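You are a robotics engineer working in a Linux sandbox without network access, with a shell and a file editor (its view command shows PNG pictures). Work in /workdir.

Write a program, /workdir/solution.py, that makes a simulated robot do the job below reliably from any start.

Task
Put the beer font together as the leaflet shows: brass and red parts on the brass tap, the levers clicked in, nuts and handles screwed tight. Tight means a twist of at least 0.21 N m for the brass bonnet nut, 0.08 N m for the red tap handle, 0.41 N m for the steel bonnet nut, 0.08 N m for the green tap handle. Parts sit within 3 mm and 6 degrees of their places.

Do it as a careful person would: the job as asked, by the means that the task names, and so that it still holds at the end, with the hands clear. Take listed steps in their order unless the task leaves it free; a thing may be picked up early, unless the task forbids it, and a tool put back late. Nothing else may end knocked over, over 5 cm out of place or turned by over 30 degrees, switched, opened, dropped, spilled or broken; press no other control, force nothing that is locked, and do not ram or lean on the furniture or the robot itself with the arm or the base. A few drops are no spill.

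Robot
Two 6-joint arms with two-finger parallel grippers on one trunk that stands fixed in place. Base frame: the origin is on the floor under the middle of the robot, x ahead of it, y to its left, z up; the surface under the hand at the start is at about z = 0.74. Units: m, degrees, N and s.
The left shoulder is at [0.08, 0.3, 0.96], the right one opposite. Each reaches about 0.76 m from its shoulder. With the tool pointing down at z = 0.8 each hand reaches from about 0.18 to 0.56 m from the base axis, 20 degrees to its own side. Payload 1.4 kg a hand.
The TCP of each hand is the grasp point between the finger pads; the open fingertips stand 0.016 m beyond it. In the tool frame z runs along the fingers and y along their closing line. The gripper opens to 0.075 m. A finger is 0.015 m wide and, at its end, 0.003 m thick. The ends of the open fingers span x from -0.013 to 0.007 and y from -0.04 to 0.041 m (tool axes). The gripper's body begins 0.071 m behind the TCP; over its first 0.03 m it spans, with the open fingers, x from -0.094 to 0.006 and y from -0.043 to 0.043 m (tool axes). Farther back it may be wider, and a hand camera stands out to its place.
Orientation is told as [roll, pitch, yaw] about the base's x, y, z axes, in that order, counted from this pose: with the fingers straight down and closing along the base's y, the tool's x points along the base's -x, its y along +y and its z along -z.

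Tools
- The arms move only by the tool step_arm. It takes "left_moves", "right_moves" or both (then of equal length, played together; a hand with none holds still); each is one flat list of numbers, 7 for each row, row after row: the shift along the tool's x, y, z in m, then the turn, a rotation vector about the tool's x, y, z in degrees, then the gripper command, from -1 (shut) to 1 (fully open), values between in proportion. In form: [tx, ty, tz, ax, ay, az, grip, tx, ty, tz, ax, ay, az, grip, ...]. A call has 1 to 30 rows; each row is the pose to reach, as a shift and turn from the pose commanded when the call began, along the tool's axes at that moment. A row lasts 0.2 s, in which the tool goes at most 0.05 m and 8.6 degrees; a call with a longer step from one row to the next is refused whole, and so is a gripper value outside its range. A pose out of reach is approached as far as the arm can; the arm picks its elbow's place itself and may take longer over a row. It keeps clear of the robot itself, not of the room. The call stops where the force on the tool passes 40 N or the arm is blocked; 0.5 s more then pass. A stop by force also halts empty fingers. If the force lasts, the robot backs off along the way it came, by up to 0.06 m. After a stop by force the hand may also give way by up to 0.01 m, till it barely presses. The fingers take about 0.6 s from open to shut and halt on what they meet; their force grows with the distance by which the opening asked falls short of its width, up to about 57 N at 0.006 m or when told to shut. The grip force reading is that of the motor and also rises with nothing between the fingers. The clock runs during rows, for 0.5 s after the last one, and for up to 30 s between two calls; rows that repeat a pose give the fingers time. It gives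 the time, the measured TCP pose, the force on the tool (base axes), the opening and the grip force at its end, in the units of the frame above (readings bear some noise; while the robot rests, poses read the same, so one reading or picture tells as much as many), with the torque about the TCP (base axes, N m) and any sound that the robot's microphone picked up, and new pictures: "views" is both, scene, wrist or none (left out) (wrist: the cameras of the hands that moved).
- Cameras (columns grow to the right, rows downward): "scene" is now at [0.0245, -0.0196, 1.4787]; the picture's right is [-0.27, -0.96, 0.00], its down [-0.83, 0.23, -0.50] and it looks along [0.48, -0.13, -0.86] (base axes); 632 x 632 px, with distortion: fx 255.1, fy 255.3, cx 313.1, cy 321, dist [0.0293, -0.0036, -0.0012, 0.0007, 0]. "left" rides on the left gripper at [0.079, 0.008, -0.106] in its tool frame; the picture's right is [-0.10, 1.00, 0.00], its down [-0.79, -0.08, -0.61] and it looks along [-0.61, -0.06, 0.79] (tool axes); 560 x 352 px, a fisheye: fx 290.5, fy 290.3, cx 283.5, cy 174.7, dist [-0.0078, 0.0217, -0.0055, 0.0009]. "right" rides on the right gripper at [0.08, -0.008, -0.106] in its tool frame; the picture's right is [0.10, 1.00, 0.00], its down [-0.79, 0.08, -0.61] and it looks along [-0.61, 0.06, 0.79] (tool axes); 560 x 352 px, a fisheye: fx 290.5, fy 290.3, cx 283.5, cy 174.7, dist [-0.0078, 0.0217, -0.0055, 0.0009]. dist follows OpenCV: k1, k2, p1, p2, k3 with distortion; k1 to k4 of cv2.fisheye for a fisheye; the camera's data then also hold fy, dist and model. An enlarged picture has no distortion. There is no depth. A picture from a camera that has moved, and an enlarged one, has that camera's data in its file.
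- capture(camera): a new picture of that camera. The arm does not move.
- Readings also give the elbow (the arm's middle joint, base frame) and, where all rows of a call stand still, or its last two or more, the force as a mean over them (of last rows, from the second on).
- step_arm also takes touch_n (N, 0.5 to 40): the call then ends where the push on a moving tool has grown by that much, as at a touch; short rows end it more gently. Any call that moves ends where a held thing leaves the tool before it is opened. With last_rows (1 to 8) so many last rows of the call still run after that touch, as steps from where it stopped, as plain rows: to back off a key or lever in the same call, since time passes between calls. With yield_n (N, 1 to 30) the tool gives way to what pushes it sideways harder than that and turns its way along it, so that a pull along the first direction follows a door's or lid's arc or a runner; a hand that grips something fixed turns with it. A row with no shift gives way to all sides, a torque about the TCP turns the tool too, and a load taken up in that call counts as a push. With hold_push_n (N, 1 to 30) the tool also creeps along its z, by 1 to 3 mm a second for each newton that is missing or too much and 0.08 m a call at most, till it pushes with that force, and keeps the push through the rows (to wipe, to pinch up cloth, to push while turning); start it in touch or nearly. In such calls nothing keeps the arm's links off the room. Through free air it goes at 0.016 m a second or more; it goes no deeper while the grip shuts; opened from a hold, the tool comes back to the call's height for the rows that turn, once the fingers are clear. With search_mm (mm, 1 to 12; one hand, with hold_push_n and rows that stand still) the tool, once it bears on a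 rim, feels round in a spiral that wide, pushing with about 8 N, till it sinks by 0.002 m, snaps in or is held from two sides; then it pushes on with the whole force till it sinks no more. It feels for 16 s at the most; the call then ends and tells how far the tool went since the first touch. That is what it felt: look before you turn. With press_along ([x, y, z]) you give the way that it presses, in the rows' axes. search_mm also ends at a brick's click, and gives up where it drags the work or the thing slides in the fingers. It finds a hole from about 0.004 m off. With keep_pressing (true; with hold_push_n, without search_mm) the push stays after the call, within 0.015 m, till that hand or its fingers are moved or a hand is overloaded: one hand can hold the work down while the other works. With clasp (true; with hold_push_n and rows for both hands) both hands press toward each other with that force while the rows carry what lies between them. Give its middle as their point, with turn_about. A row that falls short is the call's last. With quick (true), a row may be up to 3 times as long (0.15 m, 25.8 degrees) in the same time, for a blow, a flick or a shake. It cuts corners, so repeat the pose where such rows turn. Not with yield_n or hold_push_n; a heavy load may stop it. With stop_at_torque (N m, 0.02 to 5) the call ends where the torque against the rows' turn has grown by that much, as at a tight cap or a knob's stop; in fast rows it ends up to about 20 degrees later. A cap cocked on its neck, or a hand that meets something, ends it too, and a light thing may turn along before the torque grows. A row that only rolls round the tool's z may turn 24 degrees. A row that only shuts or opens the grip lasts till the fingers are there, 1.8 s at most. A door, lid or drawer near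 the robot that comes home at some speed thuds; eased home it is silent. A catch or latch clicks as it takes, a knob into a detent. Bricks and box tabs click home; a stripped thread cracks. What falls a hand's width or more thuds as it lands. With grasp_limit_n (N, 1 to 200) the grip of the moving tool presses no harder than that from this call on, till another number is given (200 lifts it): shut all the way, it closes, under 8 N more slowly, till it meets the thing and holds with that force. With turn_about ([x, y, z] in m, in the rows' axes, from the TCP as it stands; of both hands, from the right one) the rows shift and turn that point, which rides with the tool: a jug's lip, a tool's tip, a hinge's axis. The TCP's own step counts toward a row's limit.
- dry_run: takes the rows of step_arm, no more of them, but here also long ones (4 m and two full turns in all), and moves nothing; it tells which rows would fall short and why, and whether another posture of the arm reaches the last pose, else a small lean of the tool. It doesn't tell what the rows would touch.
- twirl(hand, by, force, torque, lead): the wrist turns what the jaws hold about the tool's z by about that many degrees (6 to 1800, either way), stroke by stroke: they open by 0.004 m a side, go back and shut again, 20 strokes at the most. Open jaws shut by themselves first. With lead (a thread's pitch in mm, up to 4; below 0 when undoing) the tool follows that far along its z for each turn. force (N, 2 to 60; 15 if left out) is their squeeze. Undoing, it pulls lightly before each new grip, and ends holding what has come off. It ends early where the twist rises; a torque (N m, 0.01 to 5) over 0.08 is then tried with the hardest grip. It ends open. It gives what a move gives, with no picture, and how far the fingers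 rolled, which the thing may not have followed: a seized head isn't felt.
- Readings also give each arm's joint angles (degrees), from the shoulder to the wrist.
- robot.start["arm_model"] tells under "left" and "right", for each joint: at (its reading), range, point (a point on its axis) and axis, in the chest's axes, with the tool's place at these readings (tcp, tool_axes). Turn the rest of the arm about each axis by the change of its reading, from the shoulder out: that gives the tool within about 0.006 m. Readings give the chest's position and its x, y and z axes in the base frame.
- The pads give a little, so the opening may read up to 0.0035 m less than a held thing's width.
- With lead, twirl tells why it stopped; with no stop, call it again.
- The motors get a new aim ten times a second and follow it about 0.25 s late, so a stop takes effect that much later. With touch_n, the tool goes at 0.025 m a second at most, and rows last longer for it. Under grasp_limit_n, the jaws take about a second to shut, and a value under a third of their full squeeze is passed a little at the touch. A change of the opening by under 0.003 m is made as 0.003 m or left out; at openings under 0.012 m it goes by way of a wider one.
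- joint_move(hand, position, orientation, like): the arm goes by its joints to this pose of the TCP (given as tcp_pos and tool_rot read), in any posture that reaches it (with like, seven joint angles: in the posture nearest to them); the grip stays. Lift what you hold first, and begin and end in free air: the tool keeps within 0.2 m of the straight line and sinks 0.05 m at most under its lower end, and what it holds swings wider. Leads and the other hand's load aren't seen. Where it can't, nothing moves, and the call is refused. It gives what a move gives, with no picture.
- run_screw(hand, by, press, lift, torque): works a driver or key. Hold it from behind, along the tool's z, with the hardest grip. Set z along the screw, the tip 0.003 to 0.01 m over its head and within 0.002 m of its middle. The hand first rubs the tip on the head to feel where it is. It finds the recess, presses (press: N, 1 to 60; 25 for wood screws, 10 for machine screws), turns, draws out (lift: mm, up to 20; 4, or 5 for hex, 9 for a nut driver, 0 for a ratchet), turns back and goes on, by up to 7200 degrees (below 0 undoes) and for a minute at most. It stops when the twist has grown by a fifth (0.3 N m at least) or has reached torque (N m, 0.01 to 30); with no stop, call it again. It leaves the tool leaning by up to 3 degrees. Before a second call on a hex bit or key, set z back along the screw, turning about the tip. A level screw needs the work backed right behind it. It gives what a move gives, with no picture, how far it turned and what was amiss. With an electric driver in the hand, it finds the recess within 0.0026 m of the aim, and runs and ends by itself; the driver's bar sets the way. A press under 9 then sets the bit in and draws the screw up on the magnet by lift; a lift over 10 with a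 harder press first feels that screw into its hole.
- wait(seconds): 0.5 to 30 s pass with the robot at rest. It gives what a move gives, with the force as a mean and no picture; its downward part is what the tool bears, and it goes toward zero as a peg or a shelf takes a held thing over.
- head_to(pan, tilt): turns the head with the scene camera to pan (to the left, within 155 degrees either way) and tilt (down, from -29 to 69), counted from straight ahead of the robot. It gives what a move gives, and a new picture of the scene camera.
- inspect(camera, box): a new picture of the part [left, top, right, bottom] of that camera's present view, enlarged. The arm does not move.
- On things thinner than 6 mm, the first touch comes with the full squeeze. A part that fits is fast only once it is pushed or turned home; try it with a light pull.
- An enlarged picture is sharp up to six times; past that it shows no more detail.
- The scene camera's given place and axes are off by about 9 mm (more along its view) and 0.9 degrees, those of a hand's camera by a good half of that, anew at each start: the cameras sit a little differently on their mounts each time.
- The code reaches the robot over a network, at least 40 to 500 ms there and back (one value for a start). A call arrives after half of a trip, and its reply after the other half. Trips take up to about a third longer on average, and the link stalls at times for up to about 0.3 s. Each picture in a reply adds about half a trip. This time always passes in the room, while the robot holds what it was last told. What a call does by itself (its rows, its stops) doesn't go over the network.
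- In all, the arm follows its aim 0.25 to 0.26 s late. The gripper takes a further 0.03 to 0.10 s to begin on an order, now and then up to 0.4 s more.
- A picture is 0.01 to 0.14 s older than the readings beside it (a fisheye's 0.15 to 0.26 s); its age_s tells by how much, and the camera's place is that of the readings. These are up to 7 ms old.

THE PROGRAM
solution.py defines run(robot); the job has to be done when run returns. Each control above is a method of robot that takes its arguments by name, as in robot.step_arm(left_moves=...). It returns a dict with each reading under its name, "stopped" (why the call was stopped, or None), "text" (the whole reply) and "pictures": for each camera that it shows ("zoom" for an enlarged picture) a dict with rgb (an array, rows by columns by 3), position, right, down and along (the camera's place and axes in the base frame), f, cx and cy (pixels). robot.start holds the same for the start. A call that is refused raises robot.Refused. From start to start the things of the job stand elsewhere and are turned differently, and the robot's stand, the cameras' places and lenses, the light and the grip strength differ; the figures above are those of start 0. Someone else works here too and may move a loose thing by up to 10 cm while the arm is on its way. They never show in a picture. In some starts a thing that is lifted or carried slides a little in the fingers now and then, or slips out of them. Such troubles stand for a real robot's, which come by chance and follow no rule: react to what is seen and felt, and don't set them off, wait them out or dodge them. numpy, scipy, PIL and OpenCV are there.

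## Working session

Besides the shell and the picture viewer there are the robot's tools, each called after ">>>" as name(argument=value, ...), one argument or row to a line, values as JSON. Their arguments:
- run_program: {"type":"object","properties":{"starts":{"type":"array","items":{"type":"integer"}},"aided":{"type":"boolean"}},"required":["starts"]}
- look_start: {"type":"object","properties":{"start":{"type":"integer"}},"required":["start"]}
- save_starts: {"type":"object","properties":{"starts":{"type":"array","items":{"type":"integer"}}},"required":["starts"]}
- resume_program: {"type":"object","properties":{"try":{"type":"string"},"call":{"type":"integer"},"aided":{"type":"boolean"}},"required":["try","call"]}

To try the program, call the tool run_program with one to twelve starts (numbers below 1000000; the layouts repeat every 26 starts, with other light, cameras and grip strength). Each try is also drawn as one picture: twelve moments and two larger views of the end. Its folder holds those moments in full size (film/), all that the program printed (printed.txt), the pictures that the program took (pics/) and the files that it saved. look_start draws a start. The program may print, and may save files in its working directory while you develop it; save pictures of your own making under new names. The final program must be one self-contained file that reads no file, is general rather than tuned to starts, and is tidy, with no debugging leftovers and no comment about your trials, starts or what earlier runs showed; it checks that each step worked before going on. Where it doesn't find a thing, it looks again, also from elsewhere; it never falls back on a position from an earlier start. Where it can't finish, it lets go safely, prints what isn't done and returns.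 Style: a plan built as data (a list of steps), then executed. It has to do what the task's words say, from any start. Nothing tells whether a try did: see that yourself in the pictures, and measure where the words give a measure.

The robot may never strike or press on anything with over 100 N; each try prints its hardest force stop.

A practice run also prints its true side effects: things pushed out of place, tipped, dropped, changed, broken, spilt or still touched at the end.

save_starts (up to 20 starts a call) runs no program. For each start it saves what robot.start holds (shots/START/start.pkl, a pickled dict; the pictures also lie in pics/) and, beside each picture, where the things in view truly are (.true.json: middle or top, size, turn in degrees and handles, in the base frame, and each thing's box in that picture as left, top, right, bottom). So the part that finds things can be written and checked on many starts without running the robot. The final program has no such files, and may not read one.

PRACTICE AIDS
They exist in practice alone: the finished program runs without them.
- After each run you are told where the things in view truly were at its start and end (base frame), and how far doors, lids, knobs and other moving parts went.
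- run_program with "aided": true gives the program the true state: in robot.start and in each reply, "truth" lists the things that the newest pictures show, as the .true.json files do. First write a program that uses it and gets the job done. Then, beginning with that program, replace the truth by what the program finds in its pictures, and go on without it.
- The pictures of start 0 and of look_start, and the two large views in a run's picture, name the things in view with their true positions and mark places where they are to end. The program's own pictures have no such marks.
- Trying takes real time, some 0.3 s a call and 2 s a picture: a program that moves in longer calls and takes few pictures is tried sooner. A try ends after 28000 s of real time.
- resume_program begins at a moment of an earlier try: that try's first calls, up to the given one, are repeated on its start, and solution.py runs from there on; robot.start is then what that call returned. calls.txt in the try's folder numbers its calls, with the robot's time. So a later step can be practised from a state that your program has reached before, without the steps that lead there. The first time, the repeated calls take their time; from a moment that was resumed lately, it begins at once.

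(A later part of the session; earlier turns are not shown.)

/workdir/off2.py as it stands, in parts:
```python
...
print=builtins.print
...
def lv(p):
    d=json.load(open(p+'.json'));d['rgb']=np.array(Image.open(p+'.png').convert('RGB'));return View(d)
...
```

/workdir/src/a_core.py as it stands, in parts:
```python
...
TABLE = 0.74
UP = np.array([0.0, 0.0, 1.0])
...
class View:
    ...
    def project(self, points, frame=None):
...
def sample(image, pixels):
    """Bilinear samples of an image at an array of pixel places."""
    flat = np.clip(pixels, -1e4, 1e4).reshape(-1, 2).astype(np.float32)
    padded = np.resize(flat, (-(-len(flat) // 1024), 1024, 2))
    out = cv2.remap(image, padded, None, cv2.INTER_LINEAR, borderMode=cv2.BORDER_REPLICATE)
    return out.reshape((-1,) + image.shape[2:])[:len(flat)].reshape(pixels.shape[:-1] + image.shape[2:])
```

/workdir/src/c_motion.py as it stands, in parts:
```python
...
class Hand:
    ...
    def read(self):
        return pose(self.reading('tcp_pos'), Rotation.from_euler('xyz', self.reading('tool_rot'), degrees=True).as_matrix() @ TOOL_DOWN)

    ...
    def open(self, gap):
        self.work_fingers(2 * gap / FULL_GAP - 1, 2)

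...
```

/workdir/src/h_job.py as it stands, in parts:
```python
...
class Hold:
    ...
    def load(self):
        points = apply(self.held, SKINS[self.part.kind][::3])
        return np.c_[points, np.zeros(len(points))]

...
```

>>> save_starts(
  starts=[319,320,321,322,323,324,325,326,327,328,329,330,331,332,333,334,335,336,337,338],
)

```text
shots/319: start.pkl, pics/000_scene.true.json, pics/000_right.true.json, pics/000_left.true.json
shots/320: start.pkl, pics/000_scene.true.json, pics/000_right.true.json, pics/000_left.true.json
shots/321: start.pkl, pics/000_scene.true.json, pics/000_right.true.json, pics/000_left.true.json
shots/322: start.pkl, pics/000_scene.true.json, pics/000_right.true.json, pics/000_left.true.json
shots/323: start.pkl, pics/000_scene.true.json, pics/000_right.true.json, pics/000_left.true.json
shots/324: start.pkl, pics/000_scene.true.json, pics/000_right.true.json, pics/000_left.true.json
shots/325: start.pkl, pics/000_scene.true.json, pics/000_right.true.json, pics/000_left.true.json
shots/326: start.pkl, pics/000_scene.true.json, pics/000_right.true.json, pics/000_left.true.json
shots/327: start.pkl, pics/000_scene.true.json, pics/000_right.true.json, pics/000_left.true.json
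shots/328: start.pkl, pics/000_scene.true.json, pics/000_right.true.json, pics/000_left.true.json
shots/329: start.pkl, pics/000_scene.true.json, pics/000_right.true.json, pics/000_left.true.json
shots/330: start.pkl, pics/000_scene.true.json, pics/000_right.true.json, pics/000_left.true.json
shots/331: start.pkl, pics/000_scene.true.json, pics/000_right.true.json, pics/000_left.true.json
shots/332: start.pkl, pics/000_scene.true.json, pics/000_right.true.json, pics/000_left.true.json
shots/333: start.pkl, pics/000_scene.true.json, pics/000_right.true.json, pics/000_left.true.json
shots/334: start.pkl, pics/000_scene.true.json, pics/000_right.true.json, pics/000_left.true.json
shots/335: start.pkl, pics/000_scene.true.json, pics/000_right.true.json, pics/000_left.true.json
shots/336: start.pkl, pics/000_scene.true.json, pics/000_right.true.json, pics/000_left.true.json
shots/337: start.pkl, pics/000_scene.true.json, pics/000_right.true.json, pics/000_left.true.json
shots/338: start.pkl, pics/000_scene.true.json, pics/000_right.true.json, pics/000_left.true.json
```

```bash
cd /workdir && ls shots | tr '\n' ' '; ls shots/130 shots/130/pics; cat src/a_core.py
```

```text
0 1 10 11 117 12 13 130 14 15 16 17 18 19 2 20 21 3 300 301 302 303 304 305 306 307 308 309 310 311 312 313 314 315 316 317 318 319 320 321 322 323 324 325 326 327 328 329 330 331 332 333 334 335 336 337 338 4 5 6 7 8 9 shots/130:
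pics
start.pkl

shots/130/pics:
000_left.json
000_left.png
000_left.true.json
000_right.json
000_right.png
000_right.true.json
000_scene.json
000_scene.png
000_scene.true.json
"""Assemble a two-tap beer font with two arms.

The robot maps the bench with its head camera, calibrates both arms against that map, and then works
through PLAN. Lengths are in metres and angles in radians unless a name says otherwise. A pose is a
4 x 4 matrix in the base frame.
"""
import contextlib
import itertools
from dataclasses import dataclass

import cv2
import numpy as np
from scipy import ndimage
from scipy.optimize import least_squares
from scipy.spatial import ConvexHull
from scipy.spatial.distance import cdist
from scipy.spatial.transform import Rotation

MM = 0.001
DEG = np.pi / 180
TABLE = 0.74
UP = np.array([0.0, 0.0, 1.0])
TOOL_DOWN = np.diag([-1.0, 1.0, -1.0])
FULL_GAP = 0.075


class Trouble(Exception):
    """A step did not work out."""


# ---------------------------------------------------------------------------------------------- geometry

def unit(v):
    v = np.asarray(v, float)
    return v / np.maximum(np.linalg.norm(v, axis=-1, keepdims=True), 1e-12)


def rotation(vector):
    return Rotation.from_rotvec(np.array(vector, float)).as_matrix()


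def rotation_vector(matrix):
    return Rotation.from_matrix(matrix).as_rotvec()


def about(axis, angle):
    """Rotation matrices about the coordinate axis 0, 1 or 2, for any array of angles."""
    angle = np.asarray(angle, float)
    i, j = (axis + 1) % 3, (axis + 2) % 3
    out = np.zeros(angle.shape + (3, 3))
    out[..., axis, axis] = 1
    out[..., i, i] = out[..., j, j] = np.cos(angle)
    out[..., j, i] = np.sin(angle)
    out[..., i, j] = -np.sin(angle)
    return out


def pose(position=(0, 0, 0), axes=np.eye(3)):
    position, axes = np.asarray(position, float), np.asarray(axes, float)
    out = np.zeros(np.broadcast_shapes(position.shape[:-1], axes.shape[:-2]) + (4, 4))
    out[..., :3, :3], out[..., :3, 3], out[..., 3, 3] = axes, position, 1
    return out


def small_pose(six):
    return pose(six[:3], rotation(six[3:]))


def inverse(frame):
    back = np.swapaxes(frame[..., :3, :3], -1, -2)
    return pose(-np.einsum('...ij,...j->...i', back, frame[..., :3, 3]), back)


def apply(frame, points):
    """Points (n x 3, or one) carried by one pose or by each of many."""
    points = np.asarray(points, float)
    if points.ndim == 1:
        return frame[..., :3, :3] @ points + frame[..., :3, 3]
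    return points @ np.swapaxes(frame[..., :3, :3], -1, -2) + frame[..., None, :3, 3]


def shifted(frame, shift):
    return pose(frame[..., :3, 3] + shift, frame[..., :3, :3])


def turned(frame, centre, matrix):
    return pose(centre + np.einsum('...ij,...j->...i', matrix, frame[..., :3, 3] - centre), matrix @ frame[..., :3, :3])


def along(position, axis):
    """A pose whose z axis is the given one."""
    axis = unit(axis)
    side = unit(np.cross(UP if abs(axis[2]) < 0.7 else [1, 0, 0], axis))
    return pose(position, np.array([np.cross(side, axis), side, axis]).T)


def tool_axes(heading, lean):
    """The fingers lean from straight down toward the heading; they close along a level line."""
    return about(2, heading) @ about(1, -np.asarray(lean)) @ TOOL_DOWN


def line(start, end, step=0.02, turn=6 * DEG):
    """Evenly spaced poses after start, up to end."""
    shift, spin = end[:3, 3] - start[:3, 3], rotation_vector(end[:3, :3] @ start[:3, :3].T)
    count = int(max(1, np.ceil(np.linalg.norm(shift) / step), np.ceil(np.linalg.norm(spin) / turn)))
    share = np.arange(1, count + 1)[:, None] / count
    return pose(start[:3, 3] + share * shift, rotation(share * spin) @ start[:3, :3])


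class Arm:
    """Closed-form kinematics: a turning base, three parallel pitch joints and a two-joint wrist."""
    JOINTS = [0, 1, 3, 4, 5, 6]
    HOME = np.radians([0, 0, 90, 90, 90, 0])

    def __init__(self, start, side):
        model = start['arm_model'][side]
        at = np.radians(model['at'])[self.JOINTS]
        axes = unit(np.array(model['axis'])[self.JOINTS])
        chest = np.round(start['chest position'], 3)
        points = np.array(model['point'])[self.JOINTS] + chest
        self.limits = np.radians(model['range'])[self.JOINTS]
        frame, home_points, home_axes = np.eye(4), [], []
        for point, axis, change in zip(points, axes, self.HOME - at):
            home_points.append(apply(frame, point))
            home_axes.append(frame[:3, :3] @ axis)
            frame = frame @ turned(np.eye(4), point, rotation(axis * change))
        base, shoulder, elbow, knuckle, side_joint, roll_joint = home_points
        wrist = np.array([roll_joint[0], base[1], side_joint[2]])
        flat = np.array([1, 0, 1])
        self.signs = np.sign([home_axes[0][2], home_axes[4][0], home_axes[5][2]])
        self.base = base
        self.links = [(b - a) * flat for a, b in zip((base, shoulder, elbow, knuckle), (shoulder, elbow, knuckle, wrist))]
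        self.reach = TOOL_DOWN.T @ ((apply(frame, np.array(model['tcp']) + chest) - wrist) * flat)

    def chain(self, q):
        """The poses of the four links, at shoulder, elbow, knuckle and wrist, and the pose of the tool."""
        d = np.asarray(q) - self.HOME
        yaw = about(2, self.signs[0] * d[..., 0])
        pitch, place, links = 0 * d[..., 0], self.base, []
        for k, link in enumerate(self.links):
            pitch = pitch + (d[..., k] if k else 0)
            axes = yaw @ about(1, pitch)
            place = place + axes @ link
            links.append(pose(place, axes))
        axes = axes @ about(0, self.signs[1] * d[..., 4]) @ about(2, self.signs[2] * d[..., 5]) @ TOOL_DOWN
        return links, pose(place + axes @ self.reach, axes)

    def forward(self, q):
        return self.chain(q)[1]

    def levers(self, q):
        """The lever of the hand's weight about each joint."""
        links, tool = self.chain(q)
        weight = apply(tool, np.array([-0.03, 0, -0.13]))
        axes = [link[..., :3, 1] for link in links[:3]] + [self.signs[1] * links[3][..., :3, 0]]
        levers = [(np.cross(UP, weight - link[..., :3, 3]) * axis).sum(-1) for link, axis in zip(links, axes)]
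        return np.stack([0 * levers[0], *levers, 0 * levers[0]], -1)

    def jacobian(self, q):
        """How the tool shifts and turns with each joint, for each of some postures."""
        here, there = self.forward(q)[:, None], self.forward(q[:, None] + 1e-5 * np.eye(6))
        spin = (there @ inverse(here))[..., [2, 0, 1], [1, 2, 0]]
        return np.swapaxes(np.concatenate([(there - here)[..., :3, 3], spin], -1), 1, 2) / 1e-5

    def solve(self, tool):
        """Joint angles for tool poses; where the arm is too short, it stretches toward them."""
        wrist = apply(tool, -self.reach) - self.base
        yaw = np.arctan2(wrist[..., 1], wrist[..., 0])
        m = about(2, -yaw) @ tool[..., :3, :3] @ TOOL_DOWN
        pitch = np.arctan2(m[..., 0, 2], m[..., 2, 2])
        side = np.arcsin(np.clip(-m[..., 1, 2], -1, 1))
        roll = np.arctan2(m[..., 1, 0], m[..., 1, 1])
        first, upper, fore, last = (link[2] + 1j * link[0] for link in self.links)
        span = wrist[..., 2] + 1j * np.hypot(wrist[..., 0], wrist[..., 1]) - first - last * np.exp(1j * pitch)
        cosine = (abs(span) ** 2 - abs(upper) ** 2 - abs(fore) ** 2) / (2 * abs(upper) * abs(fore))
        elbow = np.arccos(np.clip(cosine, -1, np.cos(4 * DEG))) - np.angle(fore / upper)
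        shoulder = np.angle(span / (upper + fore * np.exp(1j * elbow)))
        return self.HOME + np.stack([self.signs[0] * yaw, shoulder, elbow, pitch - shoulder - elbow,
                                     self.signs[1] * side, self.signs[2] * roll], -1)

    def slack(self, q):
        """The least angle left to a joint's limit, to a stretched or folded elbow or to a wrist over the base.

        It is negative where a posture is out of reach.
        """
        low, high = self.limits.T.copy()
        low[2], high[2] = 34 * DEG, 165 * DEG
        wrist = self.chain(q)[0][3]
        ahead = np.linalg.det(np.stack([wrist[..., :2, 3] - self.base[:2], wrist[..., :2, 1]], -1))
        return np.minimum(np.minimum(q - low, high - q).min(-1), 4 * (ahead - 0.04))


class View:
    """A picture with its lens and its camera's pose (x right, y down, z along the view)."""

    def __init__(self, picture):
        self.rgb = np.ascontiguousarray(picture['rgb'])
        self.told = pose(picture['position'], Rotation.from_matrix(
            np.array([picture['right'], picture['down'], picture['along']]).T).as_matrix())
        self.frame = self.told
        self.focal = np.array([picture['f'], picture.get('fy', picture['f'])], float)
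        self.centre = np.array([picture['cx'], picture['cy']], float)
        self.model = picture.get('model')
        self.dist = np.array(picture.get('dist', ()), float)
        self.fields, self.screens = {}, []

    @property
    def position(self):
        return self.frame[:3, 3]

    @property
    def size(self):
        return np.array(self.rgb.shape[1::-1])

    def shift(self, shift):
        """Move the camera, and with it the things that block its view."""
        self.frame = shifted(self.frame, shift)
        self.screens = [np.c_[faces[:, :3], faces[:, 3] - faces[:, :3] @ shift] for faces in self.screens]

    def project(self, points, frame=None):
        frame = self.frame if frame is None else frame
        local = (points - frame[:3, 3]) @ frame[:3, :3]
        flat = local[..., :2] / np.maximum(local[..., 2:], 1e-4)
        r2 = (flat ** 2).sum(-1, keepdims=True)
        if self.model == 'fisheye':
            angle = np.arctan(np.sqrt(r2 + 1e-12))
            flat = flat * angle * np.polyval(np.r_[self.dist[::-1], 1], angle ** 2) / np.sqrt(r2 + 1e-12)
        elif self.model:
            k1, k2, p1, p2, k3 = self.dist
            x, y, r2 = flat[..., :1], flat[..., 1:], np.minimum(r2, 4)
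            flat = flat * np.polyval([k3, k2, k1, 1], r2) + np.concatenate(
                [2 * p1 * x * y + p2 * (r2 + 2 * x * x), 2 * p2 * x * y + p1 * (r2 + 2 * y * y)], -1)
        return flat * self.focal + self.centre

    def rays(self, pixels):
        pixels = np.asarray(pixels, float)
        flat = (pixels - self.centre) / self.focal
        if self.model:
            undistort = cv2.fisheye.undistortPoints if self.model == 'fisheye' else cv2.undistortPoints
            flat = undistort(flat.reshape(-1, 1, 2), np.eye(3), self.dist).reshape(pixels.shape)
        return unit(np.concatenate([flat, np.ones_like(flat[..., :1])], -1) @ self.frame[:3, :3].T)

    def inside(self, pixels, margin=0):
        return ((pixels >= margin) & (pixels <= self.size - 1 - margin)).all(-1)


def at_height(origin, rays, height):
    return origin + rays * (height - origin[2]) / rays[..., 2:]


def sample(image, pixels):
    """Bilinear samples of an image at an array of pixel places."""
    flat = np.clip(pixels, -1e4, 1e4).reshape(-1, 2).astype(np.float32)
    padded = np.resize(flat, (-(-len(flat) // 1024), 1024, 2))
    out = cv2.remap(image, padded, None, cv2.INTER_LINEAR, borderMode=cv2.BORDER_REPLICATE)
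    return out.reshape((-1,) + image.shape[2:])[:len(flat)].reshape(pixels.shape[:-1] + image.shape[2:])
```

```bash
cd /workdir && cat src/c_motion.py; python3 - <<'X'
import cv2,numpy as np,glob
S=[130]+list(range(300,339))
ims=[]
for s in S:
    im=cv2.imread(f'shots/{s}/pics/000_scene.png')[130:410,90:540]
    im=cv2.resize(im,(225,140),interpolation=cv2.INTER_AREA);cv2.putText(im,str(s),(2,12),0,0.45,(255,255,0),1);ims.append(im)
W=np.vstack([np.hstack(ims[k:k+5]) for k in range(0,40,5)]);cv2.imwrite('pics/a.png',W)
X
```

```text
# ---------------------------------------------------------------------------------------------- motion

STIFFNESS = np.array([200, 300, 350, 14, 14, 20])
RUN_UP = np.radians([0.6, 1.2, 1.5, 1.5, 1.2, 1.2])
FAR = 0.03


@dataclass
class Solid:
    """A box, or a drum about its z axis, swollen by a radius; with two zero sides it is a rod."""
    frame: np.ndarray
    half: np.ndarray
    radius: float = 0.0
    drum: bool = False

    def __post_init__(self):
        self.extent = abs(self.frame[:3, :3]) @ self.half + self.radius

    def distance(self, points):
        local = abs((points - self.frame[:3, 3]) @ self.frame[:3, :3])
        if self.drum:
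            local[..., 0], local[..., 1] = np.hypot(local[..., 0], local[..., 1]), 0
        over = local - self.half
        return np.linalg.norm(np.maximum(over, 0), axis=-1) + np.minimum(over.max(-1), 0) - self.radius

    def room(self, points, radii):
        return self.distance(points) - radii


class Top(Solid):
    """A table or the font's base. Its height is well known and a touch does no harm, so less room above it will do."""

    def room(self, points, radii):
        over = abs((points - self.frame[:3, 3]) @ self.frame[:3, :3]) - self.half
        return np.maximum(over[..., :2].max(-1) - radii + 2 * MM, 4 * (over[..., 2] - radii) + 8 * MM)


def block(frame, low, high, radius=0.0, kind=Solid):
    """A solid between two corners, given in millimetres in a frame."""
    low, high = np.multiply(low, MM), np.multiply(high, MM)
    return kind(frame @ pose((low + high) / 2), np.maximum((high - low) / 2 - radius * MM, 0), radius * MM)


def rod(frame, start, end, radius):
    start, end = np.multiply(start, MM), np.multiply(end, MM)
    return Solid(frame @ along((start + end) / 2, end - start), np.array([0, 0, np.linalg.norm(end - start) / 2]), radius * MM)


FINGER = ((16, -5, 2), (10, -12, 4), (3, -18, 6), (-5, -25, 8), (-14, -34, 11), (-25, -45, 17), (-38, -62, 25), (-50, -99, 36), (-67, -99, 36))


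def finger(gap, way, cuts=FINGER):
    """Points in millimetres on one finger, from cuts across it: z, the x of its slanted edge, and its thickness."""
    return [(x, way * (gap / MM / 2 + y), z, 0) for z, back, thick in cuts for x in np.linspace(7, back, 2 + int(-back / 14)) for y in (0, thick)]


def finger_balls(gap):
    return np.array(finger(gap, 1) + finger(gap, -1)) * MM


# Rows of x, y, z and radius, with a margin, in the axes of the tool and of the arm's links.
HAND_BALLS = MM * np.array([(x, y, -80, 18) for x in (-88, -58, -28, -4) for y in (-34, -12, 12, 34)]
                           + [(-44, 0, z, 38) for z in (-110, -140, -175)] + [(-88, 0, -110, 22)]
                           + [(x, 0, -124, 14) for x in (0, 20, 40, 60)] + [(85, y, -120, 21) for y in (-9, 9)])
LINK_BALLS = {1: MM * np.array([(0, 0, z, 48) for z in range(-240, 1, 48)]),
              2: MM * np.array([(x, 0, 0, 44) for x in range(-240, 1, 40)]),
              3: MM * np.array([(50, 0, 0, 42), (72, 0, 0, 49), (20, 0, 45, 34)])}


def screen(balls, margin=0.7 * MM):
    """The faces of the convex hull around some balls, as something that blocks a camera's view."""
    points = balls[:, None, :3] + (balls[:, None, 3:] + margin) * unit(list(itertools.product((-1, 1), repeat=3))) * 1.3
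    return ConvexHull(points.reshape(-1, 3)).equations


def screened(screens, points, eye):
    blocked = np.zeros(len(points), bool)
    for faces in screens:
        there, here = points @ faces[:, :3].T + faces[:, 3], faces[:, :3] @ eye + faces[:, 3]
        share = there / (there - here + 1e-12)
        entry, leave = np.where(there > here, share, 0).max(1), np.where(there < here, share, 1).min(1)
        blocked |= (np.maximum(entry, 0) < np.minimum(leave, 1)) & (here > 0).any()
    return blocked


def distances(frames, balls, solids):
    """How far balls that ride on a frame stay from each solid (columns), for each of many frames (rows); up to FAR."""
    points = apply(frames, balls[:, :3])
    least = np.full((len(frames), len(solids)), FAR)
    low, high = (points - balls[:, 3:]).min(-2) - FAR, (points + balls[:, 3:]).max(-2) + FAR
    for k, solid in enumerate(solids):
        near = ((solid.frame[:3, 3] + solid.extent > low) & (solid.frame[:3, 3] - solid.extent < high)).all(-1)
        if near.any():
            least[near, k] = solid.room(points[near], balls[:, 3]).min(-1, initial=FAR)
    return least


def least_distance(frames, points, solids):
    return distances(frames, np.c_[points, np.zeros(len(points))], solids).min(1, initial=FAR)


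class Link:
    """The robot's controls, with the newest of each reading kept."""

    def __init__(self, robot):
        self.robot = robot
        self.readings, self.sounds = dict(robot.start), []

    def call(self, control, **arguments):
        reply = getattr(self.robot, control)(**arguments)
        self.readings.update(reply)
        if reply.get('heard'):
            self.sounds.append(str(reply['heard']))
        return reply

    def pause(self):
        """Let the arms come to rest, so that the next picture shows them where they are read."""
        self.call('wait', seconds=0.5)


class Hand:
    """One arm with its gripper and camera. Poses given and returned are true ones, not the motors' readings."""

    def __init__(self, link, side, calibration):
        self.link, self.side, self.calibration = link, side, calibration
        self.arm = calibration.arms[side]
        self.grip, self.aim = 1.0, self.read
        self.lens = View(link.robot.start['pictures'][side])
        self.mount = inverse(self.read) @ self.lens.told
        self.reset_aim()

    def reading(self, name):
        return np.array(self.link.readings[f'{self.side}_{name}'], float)

    @property
    def q(self):
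        return np.radians(self.reading('joint angles'))[Arm.JOINTS]

    @property
    def read(self):
        return pose(self.reading('tcp_pos'), Rotation.from_euler('xyz', self.reading('tool_rot'), degrees=True).as_matrix() @ TOOL_DOWN)

    @property
    def tool(self):
        return self.calibration.correction(self.side, self.q) @ self.read

    @property
    def gap(self):
        return float(self.reading('finger_gap'))

    def joints(self, tools):
        """The motors' angles that bring the tool to these poses."""
        q = self.arm.solve(tools)
        return q - self.calibration.error(self.side, q)

    def tools(self, q):
        return self.arm.forward(q + self.calibration.error(self.side, q))

    def slack(self, tools):
        return self.arm.slack(self.joints(tools))

    def clearances(self, tools, gap, solids, load=None):
        """For each pose, how far arm, hand and load stay from each solid, and lastly the hand from its own arm."""
        links = self.arm.chain(self.arm.solve(tools))[0]
        riders = [(tools, finger_balls(gap)), (tools, HAND_BALLS), (links[2], LINK_BALLS[2]), (links[3], LINK_BALLS[3])]
        least = np.min([distances(*rider, solids) for rider in riders + ([] if load is None else [(tools, load)])], 0)
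        upper_arm = rod(np.eye(4), (0, 0, -330), (0, 0, -60), 50)
        own = upper_arm.distance(apply(inverse(links[1]) @ tools, HAND_BALLS[:, :3]))
        return np.c_[least, (own - HAND_BALLS[:, 3]).min(-1, initial=FAR)]

    def clearance(self, tools, gap, solids):
        return self.clearances(tools, gap, solids).min(1)

    def solids(self):
        """This arm as something for the other one to keep clear of."""
        links, tool = self.arm.chain(self.arm.solve(self.tool))
        return [rod(links[1], (0, 0, -330), (0, 0, 0), 60), rod(links[2], (-245, 0, 0), (0, 0, 0), 55),
                rod(links[3], (0, 0, 0), (75, 0, 0), 55), block(tool, (-110, -65, -210), (110, 65, 25))]

    def follow(self, tools, lead=0.0, **options):
        """Aim at the poses in turn, a row each; lead is by how much the joints are aimed beyond them."""
        return self.send(self.joints(np.reshape(tools, (-1, 4, 4))) + lead, **options)

    def give(self, forces):
        """How far the soft joints give way to each of some forces on the tool."""
        return np.atleast_2d(forces) @ self.arm.jacobian(self.q[None])[0, :3] / STIFFNESS

    def press(self, forces):
        """Push with the forces in turn, a row each, and then ease off."""
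        return self.send(self.arm.solve(self.aim) + self.give([*forces, (0, 0, 0)]))

    @property
    def lead(self):
        """By how much the joints are aimed beyond where sag and friction have left them."""
        return self.arm.solve(self.aim) - self.joints(self.tool)

    def send(self, q, **options):
        """Pass through aims that are given as the motors' angles; returns why the arm stopped short, or None."""
        aims = self.arm.forward(np.clip(q, *(self.arm.limits + [DEG, -DEG]).T))
        aims = np.concatenate([line(a, b, 0.045, 8.2 * DEG) for a, b in zip([self.aim, *aims], aims)])
        for first in range(0, len(aims), 30):
            steps = inverse(self.aim) @ aims[first:first + 30]
            stop = self.step(np.c_[steps[:, :3, 3], np.degrees(rotation_vector(steps[:, :3, :3]))], **options)
            if stop:
                return stop
            self.aim = aims[first:first + 30][-1]
        return None

    def step(self, moves, **options):
        """Send rows of shifts and turns with the present grip; returns why the arm stopped short, or None."""
        rows = np.c_[moves, np.full(len(moves), self.grip)]
        reply = self.link.call('step_arm', **{f'{self.side}_moves': rows.ravel().tolist()}, **options)
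        stop = reply['stopped'] or 'out of reach' in reply['text'] and 'out of reach'
        if stop:
            self.reset_aim()
        return stop or None

    def reset_aim(self):
        """Rows count from the last aim, so set that to a known pose: the one that is read now."""
        self.aim = self.read
        with contextlib.suppress(self.link.robot.Refused):
            self.link.call('joint_move', hand=self.side, position=self.reading('tcp_pos').tolist(),
                           orientation=self.reading('tool_rot').tolist(), like=self.reading('joint angles').tolist())

    def move(self, goal, step=0.02):
        """Go straight to a pose, keeping the present lead, which makes up for sag and friction."""
        unhindered(self.follow(line(self.tool, goal, step), self.lead))

    def come_down(self, goal, lead=0.0):
        """Reach a pose from just above. Each joint always comes from one side, so friction leaves the same miss."""
        q = self.joints(goal)
        back = self.joints(shifted(goal, UP * 10 * MM)) - q
        back = np.where(back < 0, -1, 1) * np.maximum(abs(back), RUN_UP)
        sways = self.arm.jacobian(q[None])[0, :3]
        back[[0, 4, 5]] = RUN_UP[[0, 4, 5]] * [1, -np.sign(sways[:, 0] @ sways[:, 4]), 1]
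        unhindered(self.send(q + lead + np.outer([1, 1, 0.75, 0.5, 0.3, 0.12, 0], back)))

    def work_fingers(self, grip, rows, **options):
        """Set the grip while the arm stands still, once more if that call is cut short."""
        self.grip = float(np.clip(grip, -1, 1))
        if self.step(np.zeros((rows, 6)), **options):
            self.step(np.zeros((rows, 6)), **options)

    def open(self, gap):
        self.work_fingers(2 * gap / FULL_GAP - 1, 2)

    def squeeze(self, force):
        self.work_fingers(-1, 3, grasp_limit_n=force)

    def route(self, goal, gap, solids, load=None, margin=0.015, widening=0.02):
        """Poses along a free way to the goal, found by joining random waypoints to both ends; or None.

        From the room that there is at each end, the way has to widen by so much per radian, up to the margin.
        """
        ends = np.array([self.q, self.joints(goal)])
        room = self.clearances(self.tools(ends), gap, solids, load) - 2 * MM
        room = np.minimum(room, np.maximum(room.min(1, keepdims=True), 5 * MM))

        def between(a, b):
            return np.linspace(a, b, 2 + int(abs(b - a).sum() / (3 * DEG)))

        def free(a, b):
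            q = between(a, b)
            needed = np.minimum(margin, (room + widening * abs(q[:, None] - ends).sum(-1, keepdims=True)).min(1))
            return all((self.clearances(self.tools(q[::k]), gap, solids, load) >= needed[::k]).all() for k in (6, 1))

        random, trees = np.random.default_rng(0), [[[ends[0]]], [[ends[1]]]]
        for attempt in range(400):
            spread = min(attempt, 60) * 0.5 * DEG
            via = ends[0] + random.random() * (ends[1] - ends[0])
            via += spread * (random.normal(size=6) - [0, 0.8, 0.4, 0, 0, 0])
            if attempt and self.arm.slack(via) < 3 * DEG:
                continue
            nearest = [min(tree, key=lambda way: abs(way[-1] - via).sum()) for tree in trees]
            joined = [free(way[-1], via) for way in nearest]
            if all(joined):
                way = nearest[0] + [via] + nearest[1][::-1]
                return np.concatenate([thin_out(self.tools(between(a, b))) for a, b in zip(way, way[1:])])
            for tree, way, ok in zip(trees, nearest, joined):
                if ok:
                    tree.append(way + [via])
        return None

    def look(self, point=None, half=0.05):
        """A picture from the hand's camera: all of its view, or what lies within half of a point."""
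        if point is None:
            view = View(self.link.call('capture', camera=self.side)['pictures'][self.side])
        else:
            box = zoom_box(self.lens, self.camera(self.tool), point, half)
            view = View(self.link.call('inspect', camera=self.side, box=box)['pictures']['zoom'])
        view.frame, view.screens = self.camera(self.tool), self.screens(self.tool)[:5]
        return view

    def has_in_view(self, tools, point):
        return self.lens.inside(self.lens.project(apply(inverse(self.camera(tools)), point), np.eye(4)))

    def screens(self, tool):
        """Fingers, palm, wrist and arm as things that block a camera's view."""
        pieces = [finger(self.gap, way, cuts) for way in (1, -1) for cuts in (FINGER[:6], FINGER[5:])]
        pieces += [[(x, y, z, 0) for x in (-99, 7) for y in (-46, 46) for z in (-67, -92)], [(-44, 0, z, 32) for z in (-110, -190)]]
        pieces = [np.c_[apply(tool, piece[:, :3]), piece[:, 3]] for piece in (np.array(piece) * MM for piece in pieces)]
        joints = np.array([[*link[:3, 3], 0.045] for link in self.arm.chain(self.arm.solve(tool))[0]])
        return [screen(piece) for piece in pieces + [joints[k:k + 2] for k in range(3)]]

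    def camera(self, tools):
        return tools @ self.mount @ small_pose(self.calibration.seats[self.side])


class Head:
    """The scene camera, turned to the bench once and left there."""

    def __init__(self, link, calibration):
        self.link, self.calibration = link, calibration
        self.lens = View(link.call('head_to', pan=0, tilt=60)['pictures']['scene'])

    @property
    def frame(self):
        return self.lens.told @ small_pose(self.calibration.head)

    def look(self, point=None, half=None):
        if point is None:
            view = View(self.link.call('capture', camera='scene')['pictures']['scene'])
        else:
            box = zoom_box(self.lens, self.frame, point, half)
            view = View(self.link.call('inspect', camera='scene', box=box)['pictures']['zoom'])
        view.frame = self.frame
        return view


def unhindered(stop):
    if stop:
        raise Trouble(f'the arm did not get there: {stop}')


def thin_out(tools, step=0.04, turn=8 * DEG):
    """As few of some closely spaced poses as a row's limits allow, with both ends."""
    kept = [tools[0]]
    for tool, following in zip(tools, tools[1:]):
        change = inverse(kept[-1]) @ following
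        if np.linalg.norm(change[:3, 3]) > step or np.linalg.norm(rotation_vector(change[:3, :3])) > turn:
            kept.append(tool)
    return np.array(kept + [tools[-1]])


def zoom_box(lens, frame, point, half):
    middle = lens.project(np.asarray(point, float), frame)
    reach = min(lens.focal[0] * half / np.linalg.norm(point - frame[:3, 3]), lens.size.min() / 2 - 1)
    middle = np.clip(middle, reach, lens.size - 1 - reach)
    return [int(round(v)) for v in (*(middle - reach), *(middle + reach))]
```

View /workdir/pics/a.png

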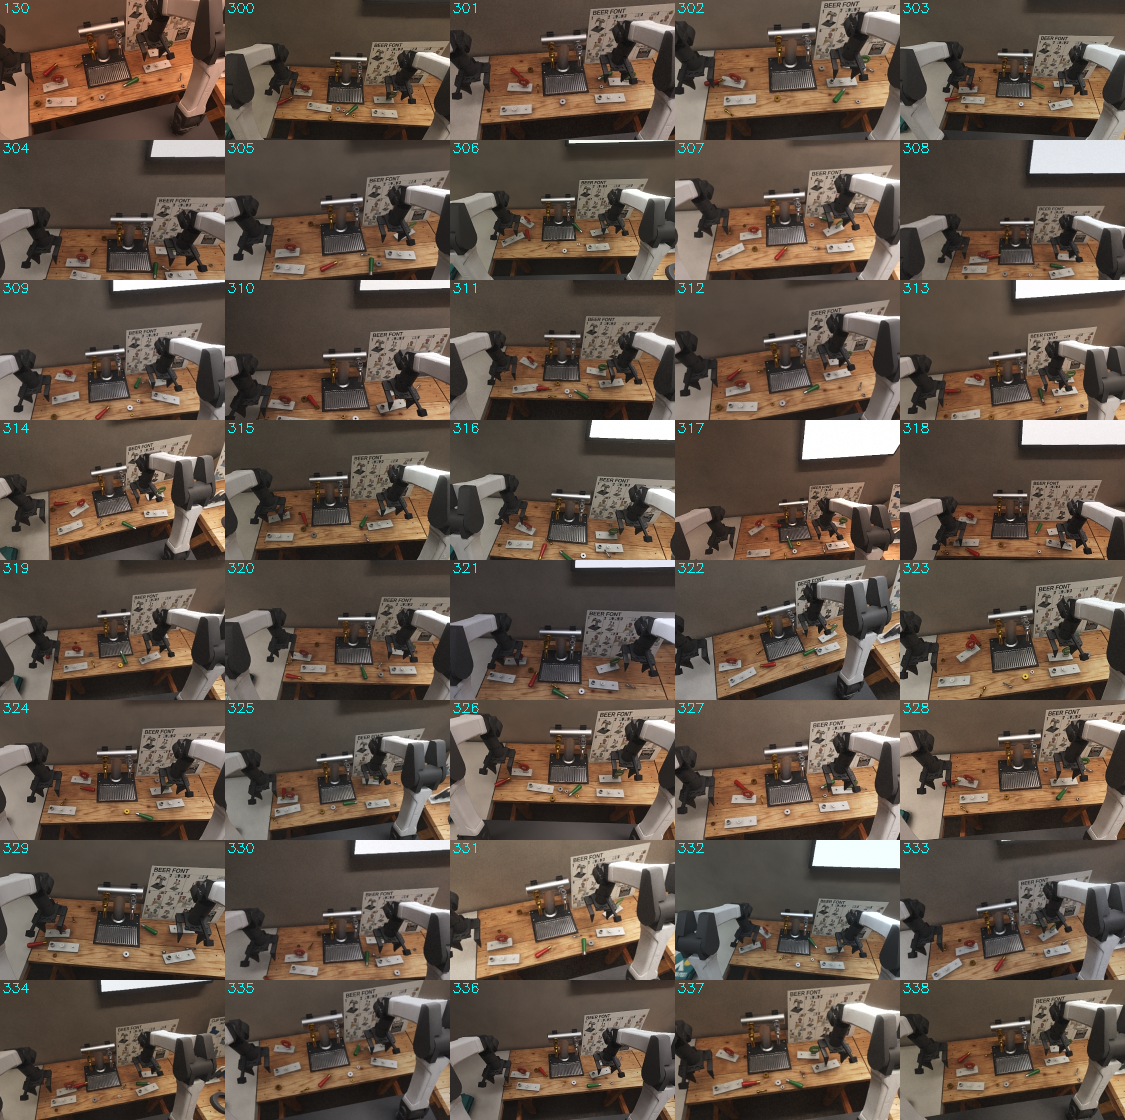

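```bash
cd /workdir && cat > t86.py <<'X'
exec(open('/workdir/off2.py').read())
np.set_printoptions(precision=2)
rows=[]
for s in sorted(map(int,os.listdir('shots'))):
    v=lv(f'shots/{s}/pics/000_scene');T=json.load(open(f'shots/{s}/pics/000_scene.true.json'))
    T=T if isinstance(T,list) else T.get('things',T)
    W=[]
    for t in T:
        if t['name'] in('brass parts holder',):
            c=np.array(t['centre']);yaw=np.radians(t['yaw']);ax=np.array([np.cos(yaw),np.sin(yaw),0]);bx=np.cross(UP,ax)
            P=np.array([[*c[:2],0.755]+a*ax+b*bx for a in np.linspace(-.06,.06,15) for b in np.linspace(-.018,.018,5)])
            W.append(sample(v.rgb,v.project(P)))
    if not W: continue
    W=np.concatenate(W).astype(float);W=W[W.sum(1)>=np.median(W.sum(1))];w=np.median(W,0)
    hx=[t for t in T if t['name']=='brass parts holder'][0]['centre'][0]
    P=np.array([[x,y,TABLE] for x in np.linspace(.3,.55,40) for y in np.linspace(-.4,.25,80)])
    c=sample(v.rgb,v.project(P)).astype(float);L=np.log(c+8);ch=np.c_[L[:,0]-L[:,1],L[:,1]-L[:,2]]
    lw=np.log(w+8);cw=np.array([lw[0]-lw[1],lw[1]-lw[2]])
    k=(ch-cw).sum(1)>0.25;wood=np.median(c[k],0);lo=np.log(wood+8)
    rows.append(np.r_[s,w,cw,wood,lo[0]-lo[1],lo[1]-lo[2],lo-lw])
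R=np.array(rows)
for r in R[np.argsort(R[:,4])][[0,1,2,3,4,15,25,35,-6,-5,-4,-3,-2,-1]]: print(int(r[0]),r[1:4].astype(int),r[4:6],r[6:9].astype(int),r[9:11],r[11:])
print('white',R[:,1:6].mean(0),R[:,1:6].std(0));print('wood',R[:,6:11].mean(0),R[:,6:11].std(0))
d=R[:,11:];print('wood-white',d.mean(0),d.std(0),(d[:,0]-d[:,1]).std(),(d[:,1]-d[:,2]).std())
X
python3 t86.py
```

```text
332 [119 123 120] [-0.03  0.02] [129 100  73] [0.24 0.29] [ 0.07 -0.2  -0.46]
14 [206 208 203] [-0.01  0.02] [174 132  90] [0.26 0.36] [-0.16 -0.44 -0.77]
3 [171 172 175] [-0.01 -0.02] [142 106  79] [0.27 0.27] [-0.18 -0.46 -0.74]
322 [172 172 169] [0.   0.02] [134  98  67] [0.29 0.35] [-0.24 -0.53 -0.86]
333 [167 167 167] [0. 0.] [120  86  63] [0.31 0.28] [-0.31 -0.62 -0.9 ]
321 [119 117 119] [ 0.02 -0.02] [110  77  58] [0.33 0.25] [-0.08 -0.39 -0.66]
330 [172 166 163] [0.03 0.02] [138  99  69] [0.31 0.33] [-0.21 -0.49 -0.8 ]
9 [140 133 128] [0.05 0.04] [116  78  54] [0.37 0.33] [-0.18 -0.49 -0.79]
300 [179 166 144] [0.07 0.14] [132  88  54] [0.38 0.44] [-0.29 -0.59 -0.9 ]
334 [166 153 138] [0.08 0.1 ] [127  84  55] [0.38 0.38] [-0.25 -0.56 -0.84]
304 [159 146 137] [0.08 0.06] [132  91  60] [0.35 0.38] [-0.18 -0.44 -0.76]
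318 [148 134 121] [0.1  0.09] [135  89  58] [0.39 0.39] [-0.09 -0.38 -0.67]
317 [166 142 126] [0.15 0.11] [136  83  54] [0.46 0.38] [-0.19 -0.5  -0.77]
130 [213 166 141] [0.24 0.16] [162  91  52] [0.54 0.5 ] [-0.26 -0.56 -0.91]
white [171.89 164.23 155.25   0.04   0.05] [20.31 19.13 19.29  0.04  0.03]
wood [140.32  98.61  66.66   0.33   0.36] [16.35 13.24  9.34  0.04  0.04]
wood-white [-0.19 -0.48 -0.78] [0.08 0.09 0.09] 0.02026625146314268 0.01831027413981951
```

```bash
cd /workdir && ls -d runs/*/fixed.pkl | wc -l; ls -d runs/*/fixed.pkl | sed 's/runs.//;s/.fixed.pkl//' | tr '\n' ' '; cat > t87.py <<'X'
exec(open('/workdir/off2.py').read())
np.set_printoptions(precision=2)
R=[]
for p in sorted(glob.glob('runs/0[45]*/fixed.pkl')):
    b=pickle.load(open(p,'rb'))['bench'];c=b['rgb'][b['seen']>0].astype(float)
    w=np.log(c[:,0]+1)-np.log(c[:,2]+1);k=abs(w-np.percentile(w,75))<0.2
    m=np.median(c[k],0);R.append(np.r_[m,k.mean()])
R=np.array(R);print(len(R),np.median(R,0),R.min(0),R.max(0))
X
python3 t87.py; cat ed.py; cat src/g_plan.py | grep -n "wood\|tint\|painted"; du -sh runs; df -h . | tail -1
```

```text
42
037_start1 037_start2 037_start3 037_start5 037_start6 037_start7 037_start9 038_start10 038_start11 038_start12 038_start4 038_start7 038_start8 043_start0 043_start13 043_start14 043_start15 043_start33 043_start35 044_start13 044_start53 044_start54 044_start55 044_start57 044_start58 048_start17 048_start18 048_start20 048_start21 049_start112 049_start114 049_start115 049_start116 049_start120 049_start123 050_start108 050_start109 050_start110 050_start111 050_start113 050_start117 053_start130 29 [157.   112.    73.     0.47] [121.    84.    54.     0.39] [199.  151.  103.    0.5]
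def sub(f,a,b):
    s=open(f).read();assert a in s,(f,a[:60]);open(f,'w').write(s.replace(a,b,1))
def between(f,a,b,new):
    s=open(f).read();i=s.index(a);j=s.index(b,i);open(f,'w').write(s[:i]+new+s[j:])
A,B,C,D,E,F,G,H=['/workdir/src/'+n+'.py' for n in('a_core','b_calib','c_motion','d_vision','e_models','f_scene','g_plan','h_job')]
305:    """Poses with widely differing joint angles, in each of which the hand's camera looks at bare wood."""
307:    wood = scene.wood(0.16)
308:    spots = random.choice(scene.bench.points[wood >= min(0.6, np.percentile(wood, 80))], tries)
6.4G	runs
/dev/vda        252G  8.5G   73G  11% /
```

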